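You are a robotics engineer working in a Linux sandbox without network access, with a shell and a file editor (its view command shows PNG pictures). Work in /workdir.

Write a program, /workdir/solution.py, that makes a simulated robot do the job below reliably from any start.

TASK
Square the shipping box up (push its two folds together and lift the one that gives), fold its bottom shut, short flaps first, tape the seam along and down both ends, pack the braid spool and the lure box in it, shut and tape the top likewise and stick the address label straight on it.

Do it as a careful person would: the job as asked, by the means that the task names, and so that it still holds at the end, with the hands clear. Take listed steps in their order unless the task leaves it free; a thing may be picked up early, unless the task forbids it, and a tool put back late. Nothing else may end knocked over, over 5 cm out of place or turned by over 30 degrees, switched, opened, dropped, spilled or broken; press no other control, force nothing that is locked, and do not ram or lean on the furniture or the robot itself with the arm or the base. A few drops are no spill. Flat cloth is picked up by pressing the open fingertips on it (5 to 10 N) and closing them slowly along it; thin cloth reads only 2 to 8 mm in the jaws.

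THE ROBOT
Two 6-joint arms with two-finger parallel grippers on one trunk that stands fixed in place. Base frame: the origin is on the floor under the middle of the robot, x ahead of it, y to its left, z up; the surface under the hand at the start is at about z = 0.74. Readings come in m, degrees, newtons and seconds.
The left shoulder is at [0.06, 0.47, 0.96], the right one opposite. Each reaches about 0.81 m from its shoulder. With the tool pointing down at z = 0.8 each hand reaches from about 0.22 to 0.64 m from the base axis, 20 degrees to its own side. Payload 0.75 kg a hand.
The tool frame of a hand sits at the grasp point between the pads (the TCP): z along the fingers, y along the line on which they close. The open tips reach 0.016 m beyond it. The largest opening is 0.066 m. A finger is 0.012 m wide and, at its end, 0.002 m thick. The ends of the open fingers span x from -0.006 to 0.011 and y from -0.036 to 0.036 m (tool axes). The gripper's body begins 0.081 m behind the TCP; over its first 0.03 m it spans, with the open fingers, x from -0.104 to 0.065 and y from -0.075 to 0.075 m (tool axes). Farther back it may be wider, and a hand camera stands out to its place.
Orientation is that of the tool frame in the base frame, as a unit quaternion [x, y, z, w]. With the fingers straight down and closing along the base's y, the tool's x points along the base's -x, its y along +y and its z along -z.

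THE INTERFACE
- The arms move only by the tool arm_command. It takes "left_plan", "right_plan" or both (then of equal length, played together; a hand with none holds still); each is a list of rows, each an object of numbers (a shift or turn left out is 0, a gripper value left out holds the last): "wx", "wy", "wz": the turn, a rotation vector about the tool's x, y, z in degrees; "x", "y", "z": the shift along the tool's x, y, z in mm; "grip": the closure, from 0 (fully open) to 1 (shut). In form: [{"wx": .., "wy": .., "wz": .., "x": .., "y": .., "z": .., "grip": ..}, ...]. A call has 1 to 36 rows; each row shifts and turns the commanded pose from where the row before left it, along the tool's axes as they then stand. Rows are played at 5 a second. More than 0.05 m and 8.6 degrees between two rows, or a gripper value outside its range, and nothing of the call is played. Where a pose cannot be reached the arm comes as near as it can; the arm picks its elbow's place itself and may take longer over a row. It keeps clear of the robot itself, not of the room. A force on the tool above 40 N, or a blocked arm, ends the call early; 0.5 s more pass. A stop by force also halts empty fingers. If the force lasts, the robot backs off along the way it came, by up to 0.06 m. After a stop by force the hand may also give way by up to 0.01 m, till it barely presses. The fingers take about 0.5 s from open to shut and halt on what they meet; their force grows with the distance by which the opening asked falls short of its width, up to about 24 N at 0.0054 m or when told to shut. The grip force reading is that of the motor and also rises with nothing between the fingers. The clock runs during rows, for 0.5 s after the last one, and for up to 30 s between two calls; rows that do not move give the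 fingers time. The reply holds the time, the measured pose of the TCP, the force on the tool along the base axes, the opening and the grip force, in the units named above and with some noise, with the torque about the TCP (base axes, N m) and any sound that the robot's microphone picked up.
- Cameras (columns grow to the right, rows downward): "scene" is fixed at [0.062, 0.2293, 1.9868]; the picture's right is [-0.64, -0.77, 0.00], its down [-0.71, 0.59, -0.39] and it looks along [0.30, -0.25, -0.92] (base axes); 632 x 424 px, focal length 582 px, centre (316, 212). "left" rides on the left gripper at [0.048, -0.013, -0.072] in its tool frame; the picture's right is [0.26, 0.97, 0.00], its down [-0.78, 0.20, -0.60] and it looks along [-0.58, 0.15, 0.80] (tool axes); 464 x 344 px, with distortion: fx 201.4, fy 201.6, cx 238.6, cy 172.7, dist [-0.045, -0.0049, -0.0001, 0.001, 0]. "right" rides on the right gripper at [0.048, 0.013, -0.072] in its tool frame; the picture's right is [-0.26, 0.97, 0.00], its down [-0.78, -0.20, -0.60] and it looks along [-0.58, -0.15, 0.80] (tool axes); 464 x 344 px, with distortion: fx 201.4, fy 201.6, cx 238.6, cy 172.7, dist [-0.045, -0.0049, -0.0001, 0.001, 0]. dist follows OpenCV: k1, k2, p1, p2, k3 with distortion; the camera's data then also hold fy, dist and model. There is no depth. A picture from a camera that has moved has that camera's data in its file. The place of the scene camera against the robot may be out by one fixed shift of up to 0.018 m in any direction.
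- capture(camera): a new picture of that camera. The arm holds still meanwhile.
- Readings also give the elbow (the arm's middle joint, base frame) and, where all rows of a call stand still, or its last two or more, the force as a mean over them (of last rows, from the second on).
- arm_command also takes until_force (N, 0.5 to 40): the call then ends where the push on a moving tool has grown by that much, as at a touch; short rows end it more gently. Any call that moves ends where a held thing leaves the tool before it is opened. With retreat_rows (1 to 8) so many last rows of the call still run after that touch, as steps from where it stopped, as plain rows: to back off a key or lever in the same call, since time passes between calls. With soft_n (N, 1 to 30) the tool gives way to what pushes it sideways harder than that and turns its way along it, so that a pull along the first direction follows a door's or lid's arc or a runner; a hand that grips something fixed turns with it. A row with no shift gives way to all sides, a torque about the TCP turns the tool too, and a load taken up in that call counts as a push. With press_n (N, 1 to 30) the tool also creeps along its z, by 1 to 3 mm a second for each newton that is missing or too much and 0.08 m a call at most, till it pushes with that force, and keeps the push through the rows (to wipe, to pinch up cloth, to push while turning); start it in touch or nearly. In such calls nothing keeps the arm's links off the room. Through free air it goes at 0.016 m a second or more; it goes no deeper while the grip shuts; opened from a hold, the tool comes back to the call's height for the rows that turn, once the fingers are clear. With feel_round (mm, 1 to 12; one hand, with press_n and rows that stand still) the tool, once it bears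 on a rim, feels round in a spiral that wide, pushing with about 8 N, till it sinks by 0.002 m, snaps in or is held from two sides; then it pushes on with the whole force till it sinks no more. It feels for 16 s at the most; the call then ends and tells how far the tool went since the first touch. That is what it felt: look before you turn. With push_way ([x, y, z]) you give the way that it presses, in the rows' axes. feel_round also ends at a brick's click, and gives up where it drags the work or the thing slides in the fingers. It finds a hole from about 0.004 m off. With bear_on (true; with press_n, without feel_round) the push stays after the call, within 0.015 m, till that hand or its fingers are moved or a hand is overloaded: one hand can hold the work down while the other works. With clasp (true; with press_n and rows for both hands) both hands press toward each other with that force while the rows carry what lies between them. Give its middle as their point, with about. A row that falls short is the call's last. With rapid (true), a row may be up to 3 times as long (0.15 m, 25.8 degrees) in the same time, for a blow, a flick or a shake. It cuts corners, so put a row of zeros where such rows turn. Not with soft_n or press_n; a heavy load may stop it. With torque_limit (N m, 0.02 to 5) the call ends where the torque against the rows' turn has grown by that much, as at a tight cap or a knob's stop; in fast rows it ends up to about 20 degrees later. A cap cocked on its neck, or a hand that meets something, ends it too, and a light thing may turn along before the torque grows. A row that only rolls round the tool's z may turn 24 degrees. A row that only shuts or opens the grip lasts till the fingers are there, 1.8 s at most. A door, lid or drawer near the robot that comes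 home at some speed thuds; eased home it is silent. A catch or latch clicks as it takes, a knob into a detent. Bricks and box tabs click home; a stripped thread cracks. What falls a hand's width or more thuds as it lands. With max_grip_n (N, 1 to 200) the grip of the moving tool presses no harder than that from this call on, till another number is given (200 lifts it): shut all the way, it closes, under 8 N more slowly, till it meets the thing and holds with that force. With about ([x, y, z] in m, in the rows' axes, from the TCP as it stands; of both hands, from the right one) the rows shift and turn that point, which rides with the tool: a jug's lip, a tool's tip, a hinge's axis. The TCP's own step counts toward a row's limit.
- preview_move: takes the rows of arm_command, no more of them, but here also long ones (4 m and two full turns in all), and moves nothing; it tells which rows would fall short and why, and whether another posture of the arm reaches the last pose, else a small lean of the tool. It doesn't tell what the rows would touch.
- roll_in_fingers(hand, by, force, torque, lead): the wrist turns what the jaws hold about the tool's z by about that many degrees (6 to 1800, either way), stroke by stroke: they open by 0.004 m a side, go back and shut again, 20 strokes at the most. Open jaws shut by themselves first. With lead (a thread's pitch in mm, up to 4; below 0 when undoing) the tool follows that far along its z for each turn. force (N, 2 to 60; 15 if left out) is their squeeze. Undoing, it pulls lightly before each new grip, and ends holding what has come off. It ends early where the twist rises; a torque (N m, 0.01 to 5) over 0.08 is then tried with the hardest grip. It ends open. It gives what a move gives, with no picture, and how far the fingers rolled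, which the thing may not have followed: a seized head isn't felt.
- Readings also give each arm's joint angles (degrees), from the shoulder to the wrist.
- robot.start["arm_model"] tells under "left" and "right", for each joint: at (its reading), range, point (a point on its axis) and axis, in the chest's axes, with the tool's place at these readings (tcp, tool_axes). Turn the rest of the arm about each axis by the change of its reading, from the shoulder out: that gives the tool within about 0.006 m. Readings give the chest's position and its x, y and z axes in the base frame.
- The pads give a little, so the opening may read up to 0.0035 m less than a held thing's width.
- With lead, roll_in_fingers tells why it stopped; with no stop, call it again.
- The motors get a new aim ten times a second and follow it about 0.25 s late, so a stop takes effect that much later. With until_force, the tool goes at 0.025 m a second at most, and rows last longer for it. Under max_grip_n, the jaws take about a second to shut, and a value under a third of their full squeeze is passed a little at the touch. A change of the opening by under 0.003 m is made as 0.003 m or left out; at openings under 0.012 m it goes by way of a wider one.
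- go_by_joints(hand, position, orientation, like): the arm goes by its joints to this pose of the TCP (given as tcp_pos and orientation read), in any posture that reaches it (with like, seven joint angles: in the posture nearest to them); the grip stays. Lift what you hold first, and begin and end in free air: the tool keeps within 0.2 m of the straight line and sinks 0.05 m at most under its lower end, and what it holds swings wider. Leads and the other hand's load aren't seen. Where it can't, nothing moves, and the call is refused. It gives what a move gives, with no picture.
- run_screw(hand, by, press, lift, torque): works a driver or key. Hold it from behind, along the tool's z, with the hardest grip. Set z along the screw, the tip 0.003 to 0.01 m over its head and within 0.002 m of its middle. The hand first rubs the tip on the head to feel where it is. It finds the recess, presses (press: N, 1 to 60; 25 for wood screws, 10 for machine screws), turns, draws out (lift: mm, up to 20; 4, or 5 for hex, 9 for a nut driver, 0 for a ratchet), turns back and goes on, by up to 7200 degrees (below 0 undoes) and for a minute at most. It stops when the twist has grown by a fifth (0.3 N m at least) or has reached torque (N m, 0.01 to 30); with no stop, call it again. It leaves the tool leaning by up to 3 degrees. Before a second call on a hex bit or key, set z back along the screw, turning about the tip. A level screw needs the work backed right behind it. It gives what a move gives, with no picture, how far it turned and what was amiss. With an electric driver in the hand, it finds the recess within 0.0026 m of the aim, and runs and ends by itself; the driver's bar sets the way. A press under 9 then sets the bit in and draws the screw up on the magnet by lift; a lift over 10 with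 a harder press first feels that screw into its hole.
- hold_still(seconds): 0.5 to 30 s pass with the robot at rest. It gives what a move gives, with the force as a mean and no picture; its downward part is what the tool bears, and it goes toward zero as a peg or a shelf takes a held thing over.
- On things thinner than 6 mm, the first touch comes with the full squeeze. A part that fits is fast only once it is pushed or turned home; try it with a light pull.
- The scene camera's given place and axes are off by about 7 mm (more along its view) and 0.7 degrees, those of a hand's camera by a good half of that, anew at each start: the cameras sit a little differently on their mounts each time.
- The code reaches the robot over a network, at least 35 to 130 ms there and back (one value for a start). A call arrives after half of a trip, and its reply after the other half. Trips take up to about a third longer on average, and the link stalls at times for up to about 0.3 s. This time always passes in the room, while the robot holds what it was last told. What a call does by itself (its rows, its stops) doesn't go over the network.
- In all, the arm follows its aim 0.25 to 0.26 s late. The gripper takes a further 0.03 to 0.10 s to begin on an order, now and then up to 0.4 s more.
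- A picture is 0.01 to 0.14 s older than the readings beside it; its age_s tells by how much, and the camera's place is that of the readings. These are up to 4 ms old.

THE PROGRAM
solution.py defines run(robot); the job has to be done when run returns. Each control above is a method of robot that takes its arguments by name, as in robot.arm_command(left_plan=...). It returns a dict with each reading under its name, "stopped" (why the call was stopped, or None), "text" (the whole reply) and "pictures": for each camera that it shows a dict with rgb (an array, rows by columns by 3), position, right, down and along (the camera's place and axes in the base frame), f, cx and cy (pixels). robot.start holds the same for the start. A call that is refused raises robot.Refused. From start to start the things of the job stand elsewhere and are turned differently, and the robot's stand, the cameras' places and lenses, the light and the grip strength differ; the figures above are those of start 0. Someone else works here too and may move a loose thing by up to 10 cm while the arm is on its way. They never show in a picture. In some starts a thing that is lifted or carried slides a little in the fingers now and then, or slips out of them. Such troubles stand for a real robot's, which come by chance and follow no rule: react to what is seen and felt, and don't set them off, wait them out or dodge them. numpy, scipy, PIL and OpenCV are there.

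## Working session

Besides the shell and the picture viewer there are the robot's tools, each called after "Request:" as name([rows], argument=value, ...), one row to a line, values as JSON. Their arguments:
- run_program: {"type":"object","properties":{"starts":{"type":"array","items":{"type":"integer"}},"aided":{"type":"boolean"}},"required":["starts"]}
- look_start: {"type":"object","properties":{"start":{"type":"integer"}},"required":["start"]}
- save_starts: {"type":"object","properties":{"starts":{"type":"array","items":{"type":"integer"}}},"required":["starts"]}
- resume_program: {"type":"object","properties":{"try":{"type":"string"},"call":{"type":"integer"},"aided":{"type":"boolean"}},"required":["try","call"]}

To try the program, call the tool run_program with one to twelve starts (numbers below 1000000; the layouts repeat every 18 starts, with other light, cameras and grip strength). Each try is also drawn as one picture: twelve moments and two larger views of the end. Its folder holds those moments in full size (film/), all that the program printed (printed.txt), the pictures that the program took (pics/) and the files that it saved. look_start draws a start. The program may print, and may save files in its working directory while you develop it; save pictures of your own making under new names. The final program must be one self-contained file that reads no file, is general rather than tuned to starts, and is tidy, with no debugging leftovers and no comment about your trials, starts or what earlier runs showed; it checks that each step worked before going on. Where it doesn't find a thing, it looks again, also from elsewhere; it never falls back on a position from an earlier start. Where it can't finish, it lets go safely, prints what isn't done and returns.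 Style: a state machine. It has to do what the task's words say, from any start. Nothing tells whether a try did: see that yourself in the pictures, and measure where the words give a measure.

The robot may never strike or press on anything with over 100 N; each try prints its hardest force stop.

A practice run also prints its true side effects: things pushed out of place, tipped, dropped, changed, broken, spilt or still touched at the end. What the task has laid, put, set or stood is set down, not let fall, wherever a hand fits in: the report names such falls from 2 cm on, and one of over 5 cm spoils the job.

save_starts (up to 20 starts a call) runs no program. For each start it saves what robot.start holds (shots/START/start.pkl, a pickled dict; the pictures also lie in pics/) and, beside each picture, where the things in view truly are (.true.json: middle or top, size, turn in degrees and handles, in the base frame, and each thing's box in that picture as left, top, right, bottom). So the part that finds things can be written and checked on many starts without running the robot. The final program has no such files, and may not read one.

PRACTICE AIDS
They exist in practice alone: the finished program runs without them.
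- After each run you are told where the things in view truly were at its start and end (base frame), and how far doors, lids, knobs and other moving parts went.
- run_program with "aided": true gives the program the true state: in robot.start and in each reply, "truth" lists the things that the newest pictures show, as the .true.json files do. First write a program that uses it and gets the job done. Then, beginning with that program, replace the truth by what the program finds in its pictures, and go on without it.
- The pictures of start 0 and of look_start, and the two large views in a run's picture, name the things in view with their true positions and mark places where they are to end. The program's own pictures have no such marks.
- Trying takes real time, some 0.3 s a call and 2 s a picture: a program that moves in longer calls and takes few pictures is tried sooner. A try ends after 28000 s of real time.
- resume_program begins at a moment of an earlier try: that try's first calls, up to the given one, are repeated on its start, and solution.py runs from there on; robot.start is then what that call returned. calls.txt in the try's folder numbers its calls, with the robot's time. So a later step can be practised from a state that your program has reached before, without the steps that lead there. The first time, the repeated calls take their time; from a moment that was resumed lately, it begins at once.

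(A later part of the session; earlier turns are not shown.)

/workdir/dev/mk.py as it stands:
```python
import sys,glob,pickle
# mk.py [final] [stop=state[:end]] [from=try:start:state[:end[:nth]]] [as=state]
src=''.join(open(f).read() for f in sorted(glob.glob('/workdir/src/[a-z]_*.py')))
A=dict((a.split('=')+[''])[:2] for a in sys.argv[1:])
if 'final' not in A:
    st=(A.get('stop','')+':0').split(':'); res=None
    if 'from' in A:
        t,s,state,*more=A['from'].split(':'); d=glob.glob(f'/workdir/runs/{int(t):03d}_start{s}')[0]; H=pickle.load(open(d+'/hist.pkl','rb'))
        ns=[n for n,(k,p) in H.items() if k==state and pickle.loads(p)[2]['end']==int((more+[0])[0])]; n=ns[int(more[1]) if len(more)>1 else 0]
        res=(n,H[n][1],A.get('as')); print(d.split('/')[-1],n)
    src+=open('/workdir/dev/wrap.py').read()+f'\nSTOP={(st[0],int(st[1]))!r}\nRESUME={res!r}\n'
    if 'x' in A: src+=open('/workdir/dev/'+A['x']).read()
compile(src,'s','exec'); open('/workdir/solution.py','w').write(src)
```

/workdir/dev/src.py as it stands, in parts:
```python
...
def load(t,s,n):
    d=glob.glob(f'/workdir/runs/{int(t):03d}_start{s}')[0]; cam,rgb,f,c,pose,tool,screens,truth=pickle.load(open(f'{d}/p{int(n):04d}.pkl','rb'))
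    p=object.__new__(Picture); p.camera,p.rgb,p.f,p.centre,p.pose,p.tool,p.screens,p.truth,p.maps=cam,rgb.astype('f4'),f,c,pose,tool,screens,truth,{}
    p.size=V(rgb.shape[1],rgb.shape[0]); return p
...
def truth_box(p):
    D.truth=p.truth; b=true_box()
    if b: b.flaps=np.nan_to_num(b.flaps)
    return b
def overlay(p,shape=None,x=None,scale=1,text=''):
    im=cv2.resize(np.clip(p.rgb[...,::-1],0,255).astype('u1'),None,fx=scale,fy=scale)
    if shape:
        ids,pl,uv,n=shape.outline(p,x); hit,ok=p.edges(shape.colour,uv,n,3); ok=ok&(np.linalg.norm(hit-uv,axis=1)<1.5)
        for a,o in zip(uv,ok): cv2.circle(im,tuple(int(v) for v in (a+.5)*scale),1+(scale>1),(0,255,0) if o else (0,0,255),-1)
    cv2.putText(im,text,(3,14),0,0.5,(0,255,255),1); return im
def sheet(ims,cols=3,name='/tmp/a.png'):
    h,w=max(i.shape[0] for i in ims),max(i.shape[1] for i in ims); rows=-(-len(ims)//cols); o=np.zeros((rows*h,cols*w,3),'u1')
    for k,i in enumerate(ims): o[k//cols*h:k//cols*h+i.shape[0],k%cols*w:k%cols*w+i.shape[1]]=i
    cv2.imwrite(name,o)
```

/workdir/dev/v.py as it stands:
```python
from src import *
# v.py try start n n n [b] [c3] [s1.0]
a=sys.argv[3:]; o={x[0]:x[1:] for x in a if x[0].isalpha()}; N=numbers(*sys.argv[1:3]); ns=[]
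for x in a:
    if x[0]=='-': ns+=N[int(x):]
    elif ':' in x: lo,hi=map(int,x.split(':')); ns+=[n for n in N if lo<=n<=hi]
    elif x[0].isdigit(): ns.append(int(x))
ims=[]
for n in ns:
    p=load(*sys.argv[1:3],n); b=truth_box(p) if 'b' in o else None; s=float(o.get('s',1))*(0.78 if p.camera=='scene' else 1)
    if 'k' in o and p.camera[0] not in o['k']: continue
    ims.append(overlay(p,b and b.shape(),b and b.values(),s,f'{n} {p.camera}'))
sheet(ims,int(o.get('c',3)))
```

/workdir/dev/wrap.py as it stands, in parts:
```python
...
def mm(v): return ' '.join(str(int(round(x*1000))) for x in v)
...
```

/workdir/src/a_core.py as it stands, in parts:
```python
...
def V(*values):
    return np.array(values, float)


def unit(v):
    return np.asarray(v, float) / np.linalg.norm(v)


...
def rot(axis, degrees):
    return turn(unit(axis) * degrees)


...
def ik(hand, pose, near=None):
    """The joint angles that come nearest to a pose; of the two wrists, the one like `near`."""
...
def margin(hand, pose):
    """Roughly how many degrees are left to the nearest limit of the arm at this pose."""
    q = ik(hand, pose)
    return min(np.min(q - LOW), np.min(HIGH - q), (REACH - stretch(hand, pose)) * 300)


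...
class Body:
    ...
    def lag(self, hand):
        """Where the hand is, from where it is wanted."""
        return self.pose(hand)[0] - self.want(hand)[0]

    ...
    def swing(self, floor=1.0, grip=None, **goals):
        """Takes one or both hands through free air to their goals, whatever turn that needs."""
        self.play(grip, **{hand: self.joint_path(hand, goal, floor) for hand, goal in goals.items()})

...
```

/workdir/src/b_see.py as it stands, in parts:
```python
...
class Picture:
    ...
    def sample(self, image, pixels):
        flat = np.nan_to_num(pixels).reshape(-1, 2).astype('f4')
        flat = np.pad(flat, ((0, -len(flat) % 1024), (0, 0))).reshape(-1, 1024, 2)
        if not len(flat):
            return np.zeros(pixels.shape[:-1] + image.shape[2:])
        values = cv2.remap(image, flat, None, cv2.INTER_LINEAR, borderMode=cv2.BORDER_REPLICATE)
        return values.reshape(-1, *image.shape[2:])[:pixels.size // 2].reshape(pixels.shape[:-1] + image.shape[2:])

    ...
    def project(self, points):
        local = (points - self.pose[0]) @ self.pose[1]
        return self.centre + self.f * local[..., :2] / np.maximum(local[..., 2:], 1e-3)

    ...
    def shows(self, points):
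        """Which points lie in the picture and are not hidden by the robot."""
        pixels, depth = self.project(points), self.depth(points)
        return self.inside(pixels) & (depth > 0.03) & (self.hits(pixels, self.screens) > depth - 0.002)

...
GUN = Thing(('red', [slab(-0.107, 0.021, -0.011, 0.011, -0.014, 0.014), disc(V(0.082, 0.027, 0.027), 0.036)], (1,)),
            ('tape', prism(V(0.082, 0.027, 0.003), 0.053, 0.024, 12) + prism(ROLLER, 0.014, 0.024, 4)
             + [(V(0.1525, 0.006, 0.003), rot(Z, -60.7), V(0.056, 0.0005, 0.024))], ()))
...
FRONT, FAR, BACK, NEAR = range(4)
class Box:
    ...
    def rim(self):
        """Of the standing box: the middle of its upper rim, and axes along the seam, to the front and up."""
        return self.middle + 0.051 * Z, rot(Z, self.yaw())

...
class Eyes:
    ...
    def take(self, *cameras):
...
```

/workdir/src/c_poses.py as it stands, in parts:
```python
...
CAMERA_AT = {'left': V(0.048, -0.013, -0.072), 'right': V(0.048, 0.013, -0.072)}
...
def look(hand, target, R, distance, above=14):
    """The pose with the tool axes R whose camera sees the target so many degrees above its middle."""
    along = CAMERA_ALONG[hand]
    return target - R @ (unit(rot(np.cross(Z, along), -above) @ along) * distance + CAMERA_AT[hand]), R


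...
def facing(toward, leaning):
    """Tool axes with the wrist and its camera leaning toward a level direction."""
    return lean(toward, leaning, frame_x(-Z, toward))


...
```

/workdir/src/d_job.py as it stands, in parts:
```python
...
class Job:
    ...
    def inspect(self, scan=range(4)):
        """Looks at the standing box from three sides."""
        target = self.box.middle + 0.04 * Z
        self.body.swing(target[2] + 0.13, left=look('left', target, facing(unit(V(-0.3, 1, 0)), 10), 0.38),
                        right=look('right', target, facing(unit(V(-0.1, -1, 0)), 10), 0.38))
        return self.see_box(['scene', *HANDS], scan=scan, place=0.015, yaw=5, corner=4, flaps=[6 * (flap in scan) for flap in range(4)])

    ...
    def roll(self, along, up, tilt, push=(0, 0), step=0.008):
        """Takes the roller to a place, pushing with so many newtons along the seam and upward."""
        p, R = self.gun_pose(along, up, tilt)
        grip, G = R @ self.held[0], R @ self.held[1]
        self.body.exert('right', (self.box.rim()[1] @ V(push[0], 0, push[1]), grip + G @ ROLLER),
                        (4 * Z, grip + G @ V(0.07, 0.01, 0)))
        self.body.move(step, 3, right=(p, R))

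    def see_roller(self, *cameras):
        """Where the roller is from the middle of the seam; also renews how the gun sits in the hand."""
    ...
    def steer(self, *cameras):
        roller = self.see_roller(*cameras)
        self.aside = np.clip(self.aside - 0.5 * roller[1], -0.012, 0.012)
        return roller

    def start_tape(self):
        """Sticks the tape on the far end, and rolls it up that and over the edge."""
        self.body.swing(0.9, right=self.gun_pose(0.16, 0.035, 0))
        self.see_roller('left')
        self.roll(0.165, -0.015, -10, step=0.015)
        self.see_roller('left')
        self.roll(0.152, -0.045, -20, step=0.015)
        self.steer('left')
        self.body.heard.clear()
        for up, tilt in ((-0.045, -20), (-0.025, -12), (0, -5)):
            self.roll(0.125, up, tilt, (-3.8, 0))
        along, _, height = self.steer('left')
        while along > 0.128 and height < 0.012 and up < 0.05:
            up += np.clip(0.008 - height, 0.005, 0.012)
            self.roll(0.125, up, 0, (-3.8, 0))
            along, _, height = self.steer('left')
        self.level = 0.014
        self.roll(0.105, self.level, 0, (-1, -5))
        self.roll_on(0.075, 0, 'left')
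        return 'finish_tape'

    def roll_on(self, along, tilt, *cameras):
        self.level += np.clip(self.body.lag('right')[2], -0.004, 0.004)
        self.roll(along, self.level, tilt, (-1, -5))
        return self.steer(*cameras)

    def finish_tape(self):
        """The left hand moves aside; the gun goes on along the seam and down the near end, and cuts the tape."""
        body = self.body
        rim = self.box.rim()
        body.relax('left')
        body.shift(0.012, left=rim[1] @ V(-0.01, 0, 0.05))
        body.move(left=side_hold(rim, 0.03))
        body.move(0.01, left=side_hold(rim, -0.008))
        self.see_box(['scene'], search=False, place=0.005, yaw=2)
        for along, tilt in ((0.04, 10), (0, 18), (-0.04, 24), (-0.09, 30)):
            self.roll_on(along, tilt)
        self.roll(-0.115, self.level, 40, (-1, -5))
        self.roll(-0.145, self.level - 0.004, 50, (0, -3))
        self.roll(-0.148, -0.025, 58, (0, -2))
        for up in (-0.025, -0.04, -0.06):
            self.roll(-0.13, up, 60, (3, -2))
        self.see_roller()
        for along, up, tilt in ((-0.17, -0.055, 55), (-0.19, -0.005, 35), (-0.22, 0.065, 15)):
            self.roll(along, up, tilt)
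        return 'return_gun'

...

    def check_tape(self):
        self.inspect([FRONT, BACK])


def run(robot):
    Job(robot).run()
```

```bash
cd /workdir; cat > dev/G <<'E'
#!/bin/bash
# compact log
W=400 /workdir/dev/L "$@" | sed -E 's/ w[0-9.]+ g[0-9]+ GUN/ GUN/; s/ up -?1.00//; s/ [-0-9?]+ [-0-9?]+ [-0-9?]+ [-0-9?]+\]/]/; s/!! None //' | awk '/^ +fit /{f=f" "$4; next} {if(f!=""){sub(/^ +/,"   "); print $0" <"f">"; f=""} else print}' | cut -c1-${C:-170}
E
chmod +x dev/G; dev/G 77 0
```

```text
== fetch_gun end 0 at call 145 cpu 0
#146 t331 |r 441 -332 1044 e -19 138 44 F 2 2 2 w65.6 g0 || 394 -101 876 yaw -35 c88 [90 90 90 90]
#147 t338 |r 460 -468 1000 e 0 2 0 F 1 0 4 w65.6 g0
   thing 361 -516 769 10 < 0.66>
#150 t342 |r 366 -516 859 e 1 0 2 F 6 -0 -2 w65.6 g0
   thing 362 -517 769 10 < 0.77>
#152 t343 |r 367 -516 818 e 1 1 1 F 0 -0 2 w65.6 g0 || 394 -101 876 yaw -35 c88 [90 90 90 90]
#153 t344 |r 368 -517 767 e 2 0 0 F 1 -0 3 w65.6 g0
#154 t348 |r 367 -516 766 e 1 0 -1 F 1 -1 3 GUN -5 -2 -3 psi 90 de -0
#155 t353 |r 450 -501 916 e -2 0 -1 F -7 -1 -5 GUN 11 -2 -5 psi 41 de 0 Q 401 -215 -149 tilt 31 off 28
#156 t354 |r 450 -501 916 e -2 1 -1 F -7 0 -4 GUN 11 -2 -5 psi 41 de 0 Q 401 -215 -149 tilt 31 off 28
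#157 t356 |r 399 -479 1068 e -1 1 -2 F -0 -0 -8 GUN 10 -2 -5 psi 41 de -0 Q 346 -225 4 tilt 31 off 28
== start_tape end 0 at call 157 cpu 2
#158 t364 |r 539 -269 1137 e -14 -65 -19 F -8 -3 -8 GUN 8 1 -3 psi 41 de 0 Q 104 -26 53 tilt -26 off 3
#159 t366 |r 552 -201 1161 e 0 2 5 F -7 -3 -9 GUN 8 1 -3 psi 41 de 0 Q 160 8 40 tilt 0 off 2
   roller 159 11 37 held 10 0 0 40 aside 0 < 0.42>
#162 t368 |r 582 -225 1104 e -2 1 4 F -12 -3 -9 GUN 7 0 -3 psi 41 de -0 Q 164 -2 -7 tilt -10 off -0 || 393 -101 876 yaw -35 c88 [90 90 90 90]
   roller 164 2 -12 held 10 0 1 40 aside 0 < 0.39>
#165 t370 |r 597 -237 1060 e -1 1 5 F -12 -2 -7 GUN 7 0 -3 psi 41 de 0 Q 154 -2 -37 tilt -20 off -1
   roller 154 -1 -43 held 10 0 1 41 aside 0 < 0.44>
#168 t372 |r 570 -212 1053 e -7 10 -3 F 17 0 -1 GUN 9 1 -3 psi 41 de 7 Q 137 -5 -52 tilt -15 off -2 || 389 -97 876 yaw -35 c88 [90 90 90 90]
    ['heard: rip']
#169 t373 |r 549 -199 1082 e -7 9 -5 F 15 1 -2 GUN 9 1 -2 psi 41 de 7 Q 137 -6 -33 tilt -7 off -2
    ['heard: rip']
#170 t375 |r 531 -186 1112 e -7 8 -9 F 8 -1 -6 GUN 9 2 -2 psi 41 de 7 Q 137 -8 -9 tilt 0 off -2
    ['heard: rip']
   roller 134 -4 -13 held 10 1 1 41 aside 1 < 0.42>
#173 t377 |r 506 -158 1135 e -19 24 -1 F 9 5 -0 GUN 9 1 -1 psi 41 de -1 Q 90 7 15 tilt -4 off -0 || 389 -98 876 yaw -35 c88 [90 90 90 90]
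   roller 83 10 11 held 13 -1 2 41 aside 3 < 0.42>
#176 t378 |r 501 -167 1136 e -4 7 -5 F 9 4 2 GUN 9 1 -1 psi 41 de -1 Q 98 -4 15 tilt -1 off -1
#177 t380 |r 477 -152 1137 e -4 4 0 F 8 4 4 GUN 9 1 -2 psi 41 de -1 Q 71 -6 16 tilt -1 off -1
    ['heard: rip']
   roller 62 -3 13 held 12 -1 0 42 aside -3 < 0.74>
== finish_tape end 0 at call 179 cpu 3
#180 t382 |l 384 -91 972 e 2 -1 -6 F 0 -0 -4 w65.8 g0
#181 t384 |l 404 -25 970 e 3 0 1 F -8 7 -1 w65.8 g0
#182 t385 |l 403 -26 946 e 3 -1 15 F 2 0 14 w66.0 g0 || 388 -100 876 yaw -35 c88 [90 90 90 90]
   seen 383 -99 876 yaw -35 c89 [90 90 18 90] ERR -6 1 0 [ 0.   0.  -0.2] c1 < 0.71>
#184 t388 |r 414 -108 1140 e -6 4 2 F 6 4 5 GUN 9 2 -1 psi 42 de 0 Q 30 -1 14 tilt 10 off -0 || 388 -99 876 yaw -35 c88 [90 90 90 90]
    ['heard: rip']
   roller 28 -4 11 held 12 -1 1 43 aside -1 < 0.50>
#186 t391 |r 355 -69 1139 e -10 3 1 F 2 3 1 GUN 9 3 -2 psi 42 de 0 Q -18 2 15 tilt 17 off 1
    ['heard: rip']
   roller -17 -3 12 held 12 0 1 43 aside 1 < 0.46>
#188 t393 |r 310 -34 1136 e -7 2 1 F -1 -7 -2 GUN 9 4 -3 psi 43 de 0 Q -55 2 15 tilt 23 off 0
    ['heard: rip']
   roller -53 5 12 held 12 1 1 42 aside 2 < 0.44>
#190 t396 |r 249 3 1130 e -9 1 1 F 0 -8 -3 GUN 10 5 -3 psi 43 de 1 Q -106 -6 15 tilt 29 off -1
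    ['heard: rip, rip']
   roller -104 -1 12 held 12 0 1 42 aside 0 < 0.54>
#192 t398 |r 198 36 1107 e -14 1 -7 F 1 -10 -8 GUN 9 5 -3 psi 43 de 0 Q -141 -10 3 tilt 37 off -1 || 388 -100 876 yaw -35 c88 [90 90 90 90]
#193 t400 |r 156 67 1087 e -7 -2 -3 F 2 -9 -6 GUN 10 5 -4 psi 42 de 0 Q -161 -9 4 tilt 49 off -1
#194 t402 |r 139 79 1033 e -5 -4 -3 F 2 -10 -6 GUN 10 5 -5 psi 43 de 1 Q -159 -12 -31 tilt 57 off -2
#195 t403 |r 164 69 1023 e 9 -5 -8 F -4 14 -5 GUN 11 5 -3 psi 41 de -5 Q -138 -4 -46 tilt 55 off -2 || 391 -101 876 yaw -34 c88 [90 90 90 90]
#196 t405 |r 165 68 1016 e 9 -7 0 F -2 2 -1 GUN 11 5 -3 psi 41 de -4 Q -137 -6 -53 tilt 55 off -3
#197 t406 |r 165 69 994 e 10 -6 -1 F -2 2 -1 GUN 10 4 -3 psi 41 de -4 Q -138 -5 -74 tilt 55 off -3
   roller -131 -7 -75 held 12 1 2 42 aside 0 < 0.45>
#199 t407 |r 127 88 1017 e -5 -3 2 F 4 -12 -6 GUN 12 5 -2 psi 42 de -4 Q -191 -4 -64 tilt 51 off -1 || 391 -101 876 yaw -34 c88 [90 90 90 90]
#200 t411 |r 157 70 1103 e -6 1 -3 F -1 2 -8 GUN 12 4 -1 psi 41 de -4 Q -215 0 -13 tilt 31 off 0
    ['heard: snap']
#201 t414 |r 189 49 1196 e -5 1 2 F -1 -0 -8 GUN 13 4 0 psi 41 de -4 Q -246 3 66 tilt 10 off 1
== return_gun end 0 at call 201 cpu 4
#202 t415 |l 405 -24 975 e 5 1 -6 F -1 -0 -4 w65.8 g0 || 391 -99 876 yaw -34 c88 [90 90 90 90]
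#203 t420 |l 302 421 1050 e 2 1 0 F 6 -1 1 w65.8 g0 || 391 -99 876 yaw -34 c88 [90 ? 90 90]
#204 t423 |r 218 -214 1190 e -3 2 3 F 1 5 0 GUN 12 1 1 psi 42 de -1 Q -112 -195 65 tilt -1 off 1 || 391 -99 876 yaw -34 c88 [90 90 90 90]
#205 t425 |r 385 -330 1150 e 0 1 0 F -4 1 -9 GUN 11 0 0 psi 41 de -0 Q 94 -199 26 tilt -1 off 1
#206 t432 |r 401 -467 1073 e 1 13 3 F -6 1 -7 GUN 15 -1 0 psi 41 de -0 Q 316 -179 13 tilt 24 off 38 || 391 -99 876 yaw -34 c88 [90 90 90 ?]
#207 t434 |r 399 -479 1069 e -1 1 -1 F -7 1 -7 GUN 14 -2 -1 psi 41 de -0 Q 345 -230 1 tilt 31 off 28
   roller 353 -224 -1 held 12 0 2 42 aside -200 < 0.58>
#209 t435 |r 433 -503 927 e -3 1 0 F 2 1 -0 GUN 14 -2 -1 psi 41 de -0 Q 391 -234 -140 tilt 33 off 27 || 391 -99 876 yaw -34 c88 [? 90 90 ?]
#210 t437 |r 434 -504 906 e -2 0 0 F -0 1 0 GUN 15 -2 -1 psi 41 de -0 Q 390 -235 -163 tilt 32 off 27
#211 t438 |r 434 -504 906 e -2 0 -1 F -3 2 1 GUN 15 -2 -1 psi 41 de -0 Q 390 -235 -163 tilt 32 off 27
#212 t442 |r 367 -516 770 e 2 0 3 F -2 0 11 GUN 1 -2 1 psi 89 de 0 || 391 -99 877 yaw -34 c88 [? ? ? ?]
#213 t444 |r 365 -516 766 e 0 0 0 F 0 1 2 w66.0 g0
#214 t446 |r 366 -516 866 e 1 0 0 F -0 1 -4 w66.0 g0 || 391 -100 877 yaw -34 c88 [? 90 ? ?]
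== check_tape end 0 at call 214 cpu 4
#215 t453 |l 351 108 1159 e 43 61 3 F -7 8 -8 w65.8 g0 |r 425 -379 1011 e 80 -142 -162 F 1 -0 -4 w66.0 g0 || 391 -99 876 yaw -34 c88 [90 90 90 90]
#216 t461 |l 306 47 1137 e -2 -1 -19 F -6 8 -6 w65.8 g0 |r 362 -250 1151 e 17 -13 -23 F 2 -0 -2 w66.0 g0 || 391 -99 876 yaw -34 c88 [90 90 90 90]
#217 t463 |l 306 47 1137 e -2 -1 -19 F -5 8 -6 w65.8 g0 |r 341 -236 1176 e -4 1 2 F -2 -1 -4 w66.0 g0
   seen 385 -98 876 yaw -34 c88 [85 90 83 90] ERR -6 1 0 [ 0.   0.  -0.4] c-0 < 0.75 0.90>
```

```bash
cd /workdir/dev; python3 v.py 77 0 -3 s1.1; python3 - <<'E'
from src import *
for n in(218,219,220):
    p=load(77,0,n); b=truth_box(p); m=b.middle+V(-0.006,0.001,0.051); S=rot(Z,-34)
    for a in(-0.1,-0.05,0.05):
        pts=np.array([m+S@V(a,l,0) for l in(-0.04,-0.012,0.012,0.04)]); print(p.camera,a,p.shows(pts)*1,p.sample(p.rgb,p.project(pts)).round().astype(int).tolist())
E
```

```text
scene -0.1 [1 0 0 0] [[215, 180, 132], [239, 174, 96], [67, 65, 65], [55, 55, 56]]
scene -0.05 [1 0 0 0] [[210, 175, 127], [236, 171, 98], [109, 84, 65], [54, 55, 53]]
scene 0.05 [0 0 0 0] [[200, 165, 120], [157, 110, 65], [34, 33, 33], [42, 42, 44]]
left -0.1 [1 1 1 1] [[217, 183, 137], [228, 162, 78], [230, 169, 95], [223, 190, 148]]
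left -0.05 [1 1 1 1] [[212, 178, 132], [231, 169, 94], [227, 162, 79], [225, 192, 148]]
left 0.05 [1 1 1 1] [[211, 178, 134], [219, 152, 66], [214, 148, 63], [210, 176, 132]]
right -0.1 [1 1 1 1] [[165, 138, 105], [180, 129, 63], [183, 132, 75], [174, 151, 115]]
right -0.05 [1 1 1 1] [[162, 137, 103], [188, 148, 107], [194, 157, 125], [173, 149, 115]]
right 0.05 [1 1 1 1] [[164, 138, 105], [170, 116, 54], [167, 115, 51], [162, 137, 103]]
```

View /tmp/a.png

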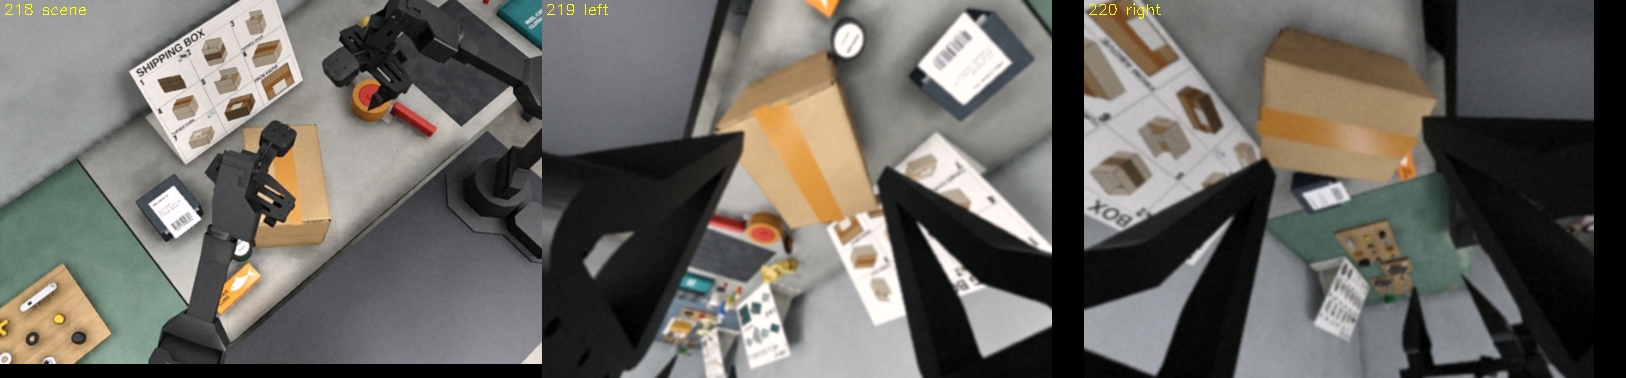

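```bash
cd /workdir/dev; ls ../runs/077_start0/film ../runs/060_start4/pics ../runs/060_start4/film | tr '\n' ' '; grep -h 'heard\|^#' ../runs/060_start4/log.txt | cut -c1-100 | head -24; python3 - <<'E'
from src import *
ims=[]
p=load(77,0,219); ims.append(cv2.resize(overlay(p)[20:220,130:330],None,fx=2.5,fy=2.5))
p=load(77,0,218); ims.append(cv2.resize(overlay(p)[120:320,240:440],None,fx=2.5,fy=2.5))
p=load(77,0,198); ims.append(overlay(p))
sheet(ims,3)
E
```

```text
../runs/060_start4/film: 00_290s.png 01_290s.png 02_290s.png 03_308s.png 04_316s.png 05_316s.png 06_334s.png 07_334s.png 08_356s.png 09_359s.png 10_359s.png 11_359s.png  ../runs/060_start4/pics: 207_scene.json 207_scene.png 222_scene.json 222_scene.png 236_right.json 236_right.png 237_scene.json 237_scene.png  ../runs/077_start0/film: 00_324s.png 01_338s.png 02_356s.png 03_356s.png 04_375s.png 05_385s.png 06_406s.png 07_433s.png 08_461s.png 09_461s.png 10_463s.png 11_463s.png #161  r 200 -1 1110 e 1 -1 -4 F 0 -7 -2 w22 |q 91 0 106 -79 49 52 r 1 1 -1
#162  r 149 30 1082 e 1 -1 -7 F 3 -8 -7 w22 |q 100 10 100 -83 60 52 r 1 3 -1
#163  r 131 42 1037 e 3 -2 3 F 0 1 -1 w22 |q 103 18 101 -89 65 56 r 0 0 -1
#164  r 140 33 1030 e 3 -2 2 F -7 11 -6 w22 |q 102 17 104 -91 64 57 r -1 -1 -1
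    !! None ['heard: rip']
#165  r 142 33 1019 e 4 -2 6 F -6 3 -1 w22 |q 102 19 105 -93 64 60 r -1 -1 -1
    !! None ['heard: rip']
#166  r 143 31 999 e 6 -2 6 F -5 4 -1 w22 |q 102 21 107 -94 65 64 r -1 -1 -1
    !! None ['heard: rip']
#167  r 117 45 1014 e 4 -3 2 F 3 -6 -5 w22 |q 105 21 101 -89 65 62 r 0 0 -1
#168  r 147 27 1100 e 1 -1 -3 F 0 0 -10 w22 |q 98 6 100 -76 54 57 r -1 0 0
#169  r 178 8 1190 e -1 1 -2 F 0 1 -9 w22 |q 90 -4 92 -54 47 46 r 0 0 1
    !! None ['heard: snap']
#170  l 397 -37 985 e 3 3 -6 F 1 -1 -2 w66 |q -46 38 56 -39 67 69 r 1 0 1
#171  l 362 151 998 e 2 1 -2 F 5 -3 0 w66 |q -30 8 101 -45 66 93 r 0 0 0
#172  r 220 -245 1187 e 1 0 3 F 1 3 -1 w22 |q 53 -46 119 4 52 -5 r 1 -1 0
#173  r 391 -383 1122 e 0 0 -3 F -5 2 -7 w22 |q -12 -21 116 54 70 -81 r 0 0 0
#174 cap scene
#175  r 392 -447 1055 e -8 33 5 F -7 -1 -8 w22 |q -2 -4 96 0 87 168 r 9 -12 61
#176  r 397 -479 1049 e -3 1 -1 F -7 -2 -8 w22 |q -2 -4 96 0 87 168 r 0 0 0
#177  r 445 -510 898 e -1 2 2 F 2 1 -2 w22 |q -6 13 106 0 61 164 r 0 0 0
#178  r 446 -511 879 e 0 1 2 F 0 0 2 w22 |q -6 15 107 0 58 164 r 0 0 0
#179  r 421 -516 783 e 1 0 4 F 0 -1 7 w22 |q -7 23 118 0 39 163 r 0 0 0
#180  r 418 -516 778 e -1 0 -1 F -2 0 2 w66 |q -7 23 118 0 39 163 r 0 0 0
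```

View /tmp/a.png

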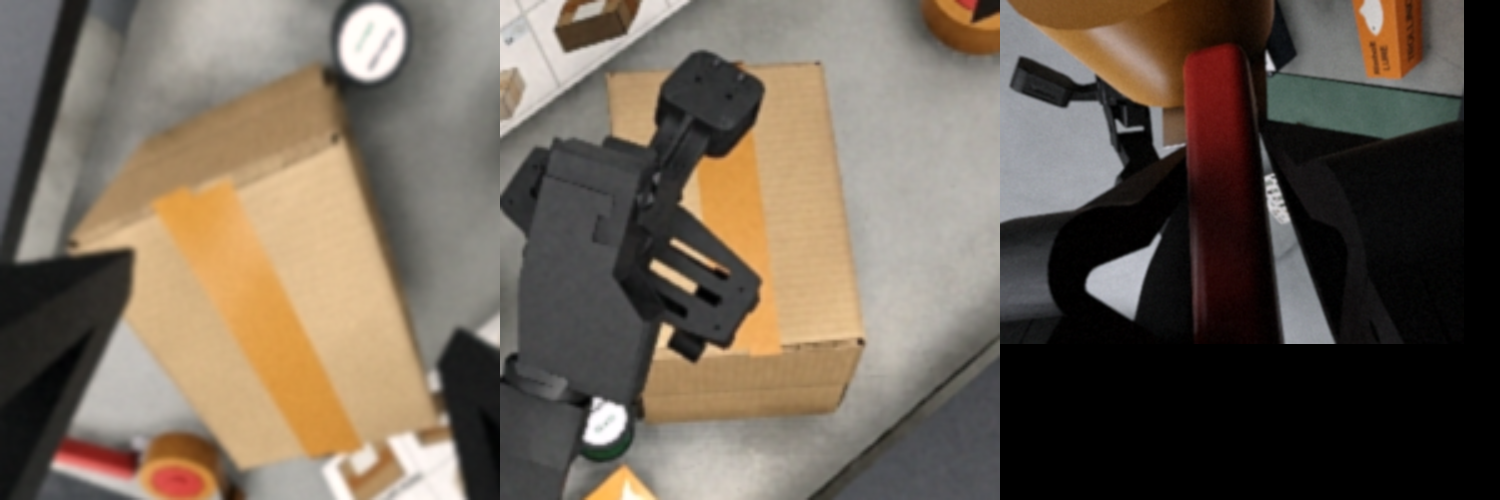

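View /workdir/runs/077_start0/film.png

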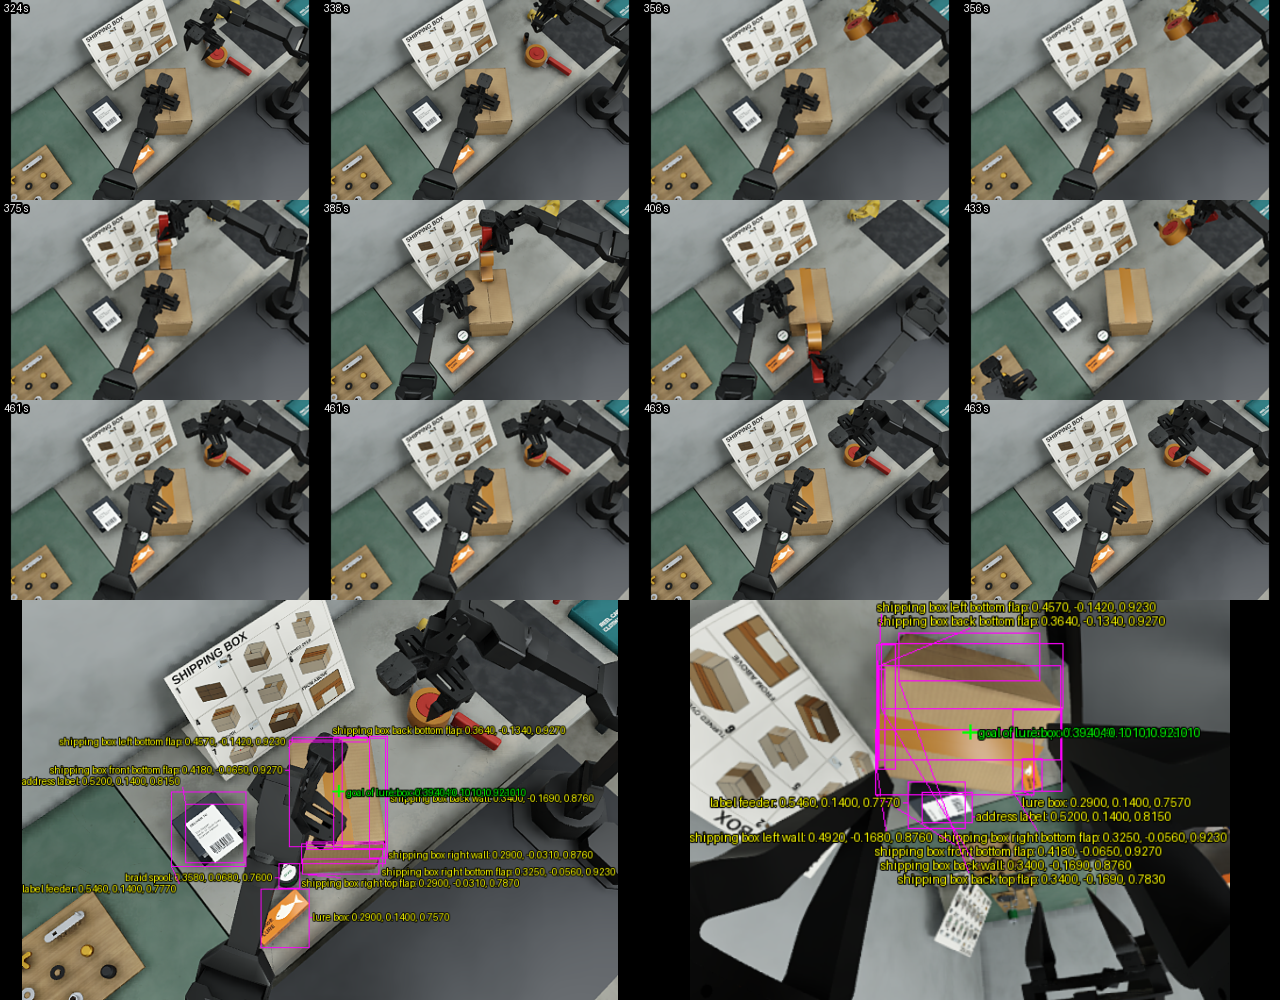

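```bash
cd /workdir; python3 - <<'E'
s=open('src/d_job.py').read()
s=s.replace("""        self.roll(0.105, self.level, 0, (-1, -5))""","""        self.roll(0.11, self.level, 0, (0, -5))""")
s=s.replace("""        self.roll(along, self.level, tilt, (-1, -5))
""","""        self.roll(along, self.level, tilt, (0, -5))
""")
s=s.replace("""        self.roll(-0.115, self.level, 40, (-1, -5))
        self.roll(-0.145, self.level - 0.004, 50, (0, -3))
        self.roll(-0.148, -0.025, 58, (0, -2))
        for up in (-0.025, -0.04, -0.06):
            self.roll(-0.13, up, 60, (3, -2))
""","""        self.roll(-0.112, self.level, 42, (0, -4))
        self.roll(-0.124, self.level - 0.004, 52, (0, -3))
        self.roll(-0.134, 0, 58, (0, -2))
        self.roll(-0.134, -0.012, 62, (1, -1))
        for up in (-0.015, -0.03, -0.045, -0.06):
            self.roll(-0.13, up, 64, (3, -1))
""")
s=s.replace("facing(unit(V(-0.3, 1, 0)), 10), 0.38),","facing(unit(V(-0.3, 1, 0)), 25), 0.36),")
s=s.replace("""    def check_tape(self):
        self.inspect([FRONT, BACK])
""","""    def check_tape(self):
        m, S = self.box.rim()
        self.body.swing(m[2] + 0.08, right=look('right', m + S @ V(0.12, 0, -0.02), facing(unit(S[:, 0] - 0.5 * S[:, 1]), 22), 0.2, 25))
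        self.eyes.take('right', 'scene')
""")
open('src/d_job.py','w').write(s)
E
cd dev; python3 - <<'E'
from src import *
for z in(0.927,0.844):
  for x in(0.39,0.42):
    m=V(x,-0.115,z); S=rot(Z,-35)
    P=look('right', m + S @ V(0.12, 0, -0.02), facing(unit(S[:, 0] - 0.5 * S[:, 1]), 22), 0.2, 25); print(mm(P[0]),ik('right',P).round(),margin('right',P).round(),mm(S.T@(P[0]+P[1]@CAMERA_AT['right']-m)),mm(S.T@(P[0]-m)))
    t=m-0.011*Z; P=look('left',t,facing(unit(V(-0.3,1,0)),25),0.36); print('  ',mm(P[0]),margin('left',P).round())
E
cd ..; python3 dev/mk.py from=77:0:finish_tape
```

```text
509 -217 1025 [ 21.  35.  47.  22. 100. -94.] 6.0 214 -58 147 156 -15 98
   315 60 1115 22.0
539 -217 1025 [ 20.  48.  24.  23. 110. -91.] -1.0 214 -58 147 156 -15 98
   345 60 1115 18.0
509 -217 942 [  21.   35.   63.   22.   85. -100.] 16.0 214 -58 147 156 -15 98
   315 60 1032 37.0
539 -217 942 [ 20.  43.  49.  22.  91. -99.] 8.0 214 -58 147 156 -15 98
   345 60 1032 32.0
077_start0 179
```

Request:
resume_program(try="077_start0", call=179, aided=true)

```text
start 0: the program ran to its end; ended at 462 s after 41 calls; force stops 0; side effects: none; picture: runs/078_start0/film.png
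truly, at the start (base frame, m): shipping box middle [0.4, -0.09, 0.742], turned -90.0 degrees; braid spool middle [0.358, 0.067, 0.76], turned -87.0 degrees; shipping box inside top [0.355, -0.09, 0.828], turned -90.0 degrees; lure box middle [0.29, 0.14, 0.757], turned -87.0 degrees; address label middle [0.52, 0.14, 0.815], turned -90.0 degrees; shipping box front bottom flap middle [0.306, -0.09, 0.742], turned to 0.0 degrees (shut 90.0, open 0.0); shipping box left bottom flap middle [0.31, -0.055, 0.749], turned to 0.0 degrees (shut 90.0, open 0.0); shipping box back bottom flap middle [0.306, -0.26, 0.752], turned to 0.0 degrees (shut 90.0, open 0.0); shipping box left wall middle [0.4, -0.055, 0.749], turned to 2.0 degrees (shut 90.0, open 0.0); shipping box back wall middle [0.4, -0.26, 0.752], turned to 178.0 degrees (shut 90.0, open 0.0); shipping box front top flap middle [0.494, -0.09, 0.742], turned to 0.0 degrees (shut 90.0, open 0.0); shipping box left top flap middle [0.49, -0.055, 0.749], turned to 0.0 degrees (shut 90.0, open 0.0); shipping box back top flap middle [0.494, -0.26, 0.752], turned to 0.0 degrees (shut 90.0, open 0.0); label feeder middle [0.546, 0.14, 0.777], turned -90.0 degrees; red tape gun middle [0.414, -0.491, 0.769], turned 10.0 degrees; leaflet middle [0.734, -0.175, 0.873], turned -90.0 degrees
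truly, at the end (base frame, m): shipping box middle [0.443, -0.027, 0.876], turned 146.0 degrees; braid spool middle [0.358, 0.068, 0.76], turned -87.0 degrees; shipping box inside top [0.394, -0.098, 0.921], turned 146.0 degrees; lure box middle [0.29, 0.14, 0.757], turned -87.0 degrees; address label middle [0.52, 0.14, 0.815], turned -90.0 degrees; shipping box left bottom flap middle [0.457, -0.14, 0.923], turned to 90.0 degrees (shut 90.0, open 0.0); shipping box left wall middle [0.492, -0.165, 0.876], turned to 87.8 degrees (shut 90.0, open 0.0); shipping box back bottom flap middle [0.364, -0.131, 0.927], turned to 90.2 degrees (shut 90.0, open 0.0); shipping box front bottom flap middle [0.418, -0.062, 0.927], turned to 90.3 degrees (shut 90.0, open 0.0); shipping box back wall middle [0.34, -0.167, 0.876], turned to 92.2 degrees (shut 90.0, open 0.0); shipping box left top flap middle [0.492, -0.165, 0.787], turned to -0.1 degrees (shut 90.0, open 0.0); shipping box right bottom flap middle [0.325, -0.053, 0.923], turned to 90.0 degrees (shut 90.0, open 0.0); shipping box back top flap middle [0.34, -0.166, 0.783], turned to 1.2 degrees (shut 90.0, open 0.0); leaflet middle [0.734, -0.175, 0.873], turned -90.0 degrees; shipping box right wall middle [0.291, -0.028, 0.876], turned to 87.8 degrees (shut 90.0, open 0.0); black crank grip middle [0.43, 0.485, 0.766], turned -90.0 degrees
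truly, parts that move: shipping box front bottom flap turns from 90 (shut) to 0 (open) degrees: 0 at the start, 0 to 90.3 on the way, 90.3 at the end; shipping box left bottom flap turns from 90 (shut) to 0 (open) degrees: 0 at the start, 0 to 90 on the way, 90 at the end; shipping box back bottom flap turns from 90 (shut) to 0 (open) degrees: 0 at the start, 0 to 90.3 on the way, 90.2 at the end; shipping box left wall turns from 90 (shut) to 0 (open) degrees: 2 at the start, 2 to 87.9 on the way, 87.8 at the end; shipping box back wall turns from 90 (shut) to 0 (open) degrees: 178 at the start, 92.1 to 178 on the way, 92.2 at the end; shipping box front top flap turns from 90 (shut) to 0 (open) degrees: 0 at the start, -0.7 to 0.9 on the way, 0.9 at the end; shipping box left top flap turns from 90 (shut) to 0 (open) degrees: 0 at the start, -0.1 to 0 on the way, -0.1 at the end; shipping box back top flap turns from 90 (shut) to 0 (open) degrees: 0 at the start, 0 to 3.9 on the way, 1.2 at the end
```

```bash
cd /workdir; C=140 dev/G 78 0 . 45; cd dev; python3 v.py 78 0 -2 s1.5
```

```text
== finish_tape end 0 at call 179 cpu 0
#180 t382 |l 384 -90 973 e 1 0 -5 F 0 0 -4 w65.8 g0 || 389 -97 876 yaw -35 c88 [90 90 90 90]
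#181 t384 |l 403 -25 969 e 3 1 0 F -9 7 -1 w65.8 g0
#182 t385 |l 402 -27 946 e 2 -1 15 F 1 0 14 w66.0 g1 || 388 -99 876 yaw -35 c88 [90 90 90 90]
   seen 383 -98 876 yaw -35 c89 [90 90 18 90] ERR -5 1 0 [ 0.   0.  -0.2] c1 < 0.70>
#184 t388 |r 419 -112 1140 e -1 -1 2 F 7 4 6 GUN 8 2 -2 psi 42 de -0 Q 36 0 15 tilt 10 off 0
    ['heard: rip']
   roller 36 -4 12 held 12 0 1 43 aside -1 < 0.39>
#186 t390 |r 361 -73 1139 e -5 -1 1 F 3 1 1 GUN 9 3 -2 psi 42 de 1 Q -8 -1 15 tilt 18 off 0 || 388 -99 876 yaw -35 c88 [90 90 90 90]
    ['heard: rip']
   roller -8 -4 12 held 12 0 1 43 aside 1 < 0.45>
#188 t393 |r 315 -36 1135 e -3 -1 0 F -1 -6 -3 GUN 10 3 -2 psi 42 de 0 Q -46 2 14 tilt 24 off 0
    ['heard: rip']
   roller -44 2 11 held 12 0 1 42 aside 3 < 0.54>
#190 t395 |r 257 2 1130 e -2 -2 1 F -0 -8 -3 GUN 10 5 -3 psi 43 de 0 Q -99 -2 14 tilt 29 off -0
    ['heard: rip, rip']
   roller -94 3 12 held 12 0 1 41 aside 2 < 0.54>
#192 t398 |r 206 36 1112 e -3 -2 2 F 1 -9 -3 GUN 9 5 -4 psi 42 de 1 Q -120 -5 15 tilt 42 off -1
#193 t399 |r 170 58 1081 e -6 -2 -4 F 2 -11 -6 GUN 10 5 -4 psi 42 de 1 Q -138 -11 2 tilt 51 off -2
#194 t401 |r 150 73 1059 e -6 -2 -2 F 2 -11 -5 GUN 9 5 -5 psi 42 de 0 Q -149 -9 -6 tilt 56 off -1
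#195 t402 |r 151 76 1039 e 2 -4 1 F 1 -7 -4 GUN 9 5 -5 psi 42 de 0 Q -139 -8 -12 tilt 62 off -2
#196 t404 |r 153 74 1030 e 4 -6 0 F -3 3 -1 GUN 9 5 -5 psi 42 de -2 Q -138 -13 -21 tilt 62 off -3 || 390 -100 876 yaw -35 c88 [90 90 90 90]
#197 t405 |r 153 74 1014 e 4 -5 -1 F -2 1 -1 GUN 9 5 -4 psi 42 de -3 Q -138 -9 -37 tilt 62 off -2
#198 t406 |r 153 74 999 e 4 -5 -1 F -2 2 -2 GUN 9 5 -5 psi 42 de -3 Q -138 -9 -52 tilt 62 off -2
#199 t407 |r 153 74 986 e 4 -6 1 F -2 3 -1 GUN 10 4 -5 psi 42 de -2 Q -137 -11 -65 tilt 62 off -3
   roller -127 -7 -64 held 12 0 2 41 aside 1 < 0.27>
#201 t409 |r 128 89 1009 e -4 -2 -6 F 1 -0 -8 GUN 10 5 -4 psi 42 de -3 Q -187 -10 -66 tilt 53 off -2 || 390 -100 876 yaw -35 c88 [90 90 90 9
#202 t412 |r 158 70 1100 e -5 1 -5 F -0 1 -7 GUN 11 4 -2 psi 41 de -3 Q -209 -4 -12 tilt 32 off -0
#203 t415 |r 189 49 1190 e -5 1 -4 F -1 2 -8 GUN 14 5 2 psi 41 de 0 Q -229 -1 59 tilt 15 off 0
    ['heard: snap']
== return_gun end 0 at call 203 cpu 1
#204 t416 |l 405 -23 976 e 4 2 -5 F 0 -1 -4 w65.8 g0 || 392 -97 876 yaw -34 c88 [90 90 90 90]
#205 t422 |l 302 421 1051 e 2 1 1 F 4 -1 2 w65.8 g0 || 392 -97 876 yaw -34 c88 [90 ? 90 90]
#206 t424 |r 218 -214 1189 e -3 2 2 F 1 4 1 GUN 12 1 2 psi 41 de -0 Q -110 -199 63 tilt -1 off 1 || 391 -97 876 yaw -34 c88 [90 90 90 90]
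#207 t426 |r 385 -329 1149 e 1 1 0 F -5 0 -10 GUN 11 0 1 psi 41 de -0 Q 97 -202 24 tilt -0 off 0 || 392 -97 876 yaw -34 c88 [90 90 90 90]
#208 t434 |r 400 -467 1073 e 0 13 3 F -7 1 -7 GUN 15 -2 3 psi 40 de 0 Q 313 -185 4 tilt 22 off 37 || 391 -97 876 yaw -34 c88 [90 90 90 ?]
#209 t435 |r 399 -479 1070 e -1 1 0 F -6 1 -7 GUN 14 -2 3 psi 40 de -0 Q 345 -235 -5 tilt 30 off 27
   roller 354 -227 -2 held 13 1 2 41 aside -200 < 0.47>
```

View /tmp/a.png

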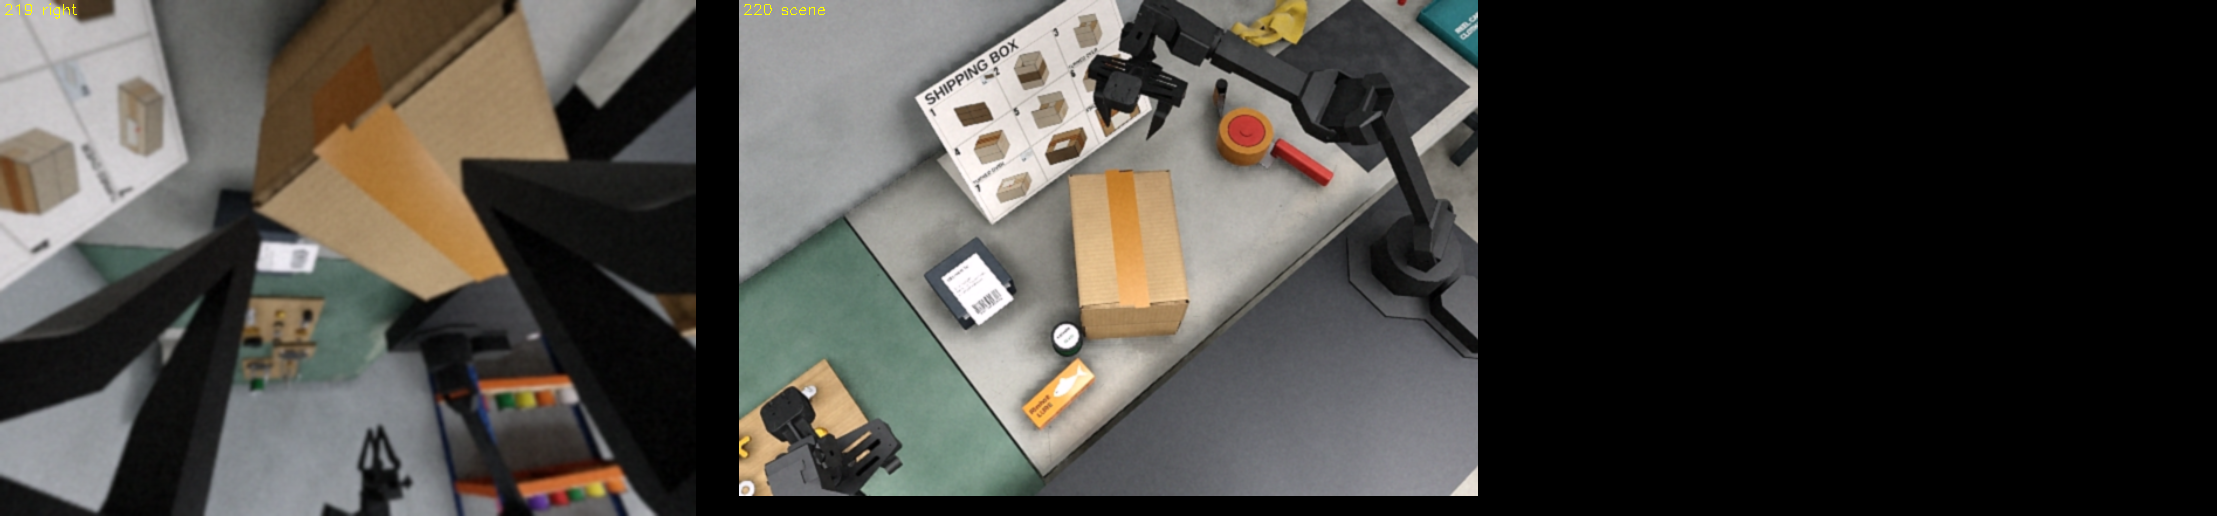

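```bash
cd /workdir; python3 - <<'E'
s=open('src/d_job.py').read()
s=s.replace("""        self.roll(-0.112, self.level, 42, (0, -4))
        self.roll(-0.124, self.level - 0.004, 52, (0, -3))
        self.roll(-0.134, 0, 58, (0, -2))
        self.roll(-0.134, -0.012, 62, (1, -1))
        for up in (-0.015, -0.03, -0.045, -0.06):
            self.roll(-0.13, up, 64, (3, -1))
        self.see_roller()
""","""        self.roll(-0.112, self.level, 42, (0, -4))
        self.steer()
        self.roll(-0.124, self.level - 0.004, 52, (0, -3))
        self.roll(-0.134, 0, 58, (0, -2))
        self.steer()
        self.roll(-0.134, -0.012, 62, (1, -1))
        along = -0.13
        for up in (-0.015, -0.02, -0.03, -0.045, -0.06):
            self.steer()
            self.roll(along, up, 64, (3.5, -1))
            along += np.clip(body.lag('right') @ rim[1][:, 0], -0.006, 0.006)
""")
open('src/d_job.py','w').write(s)
E
python3 dev/mk.py from=77:0:finish_tape stop=return_gun
```

```text
077_start0 179
```

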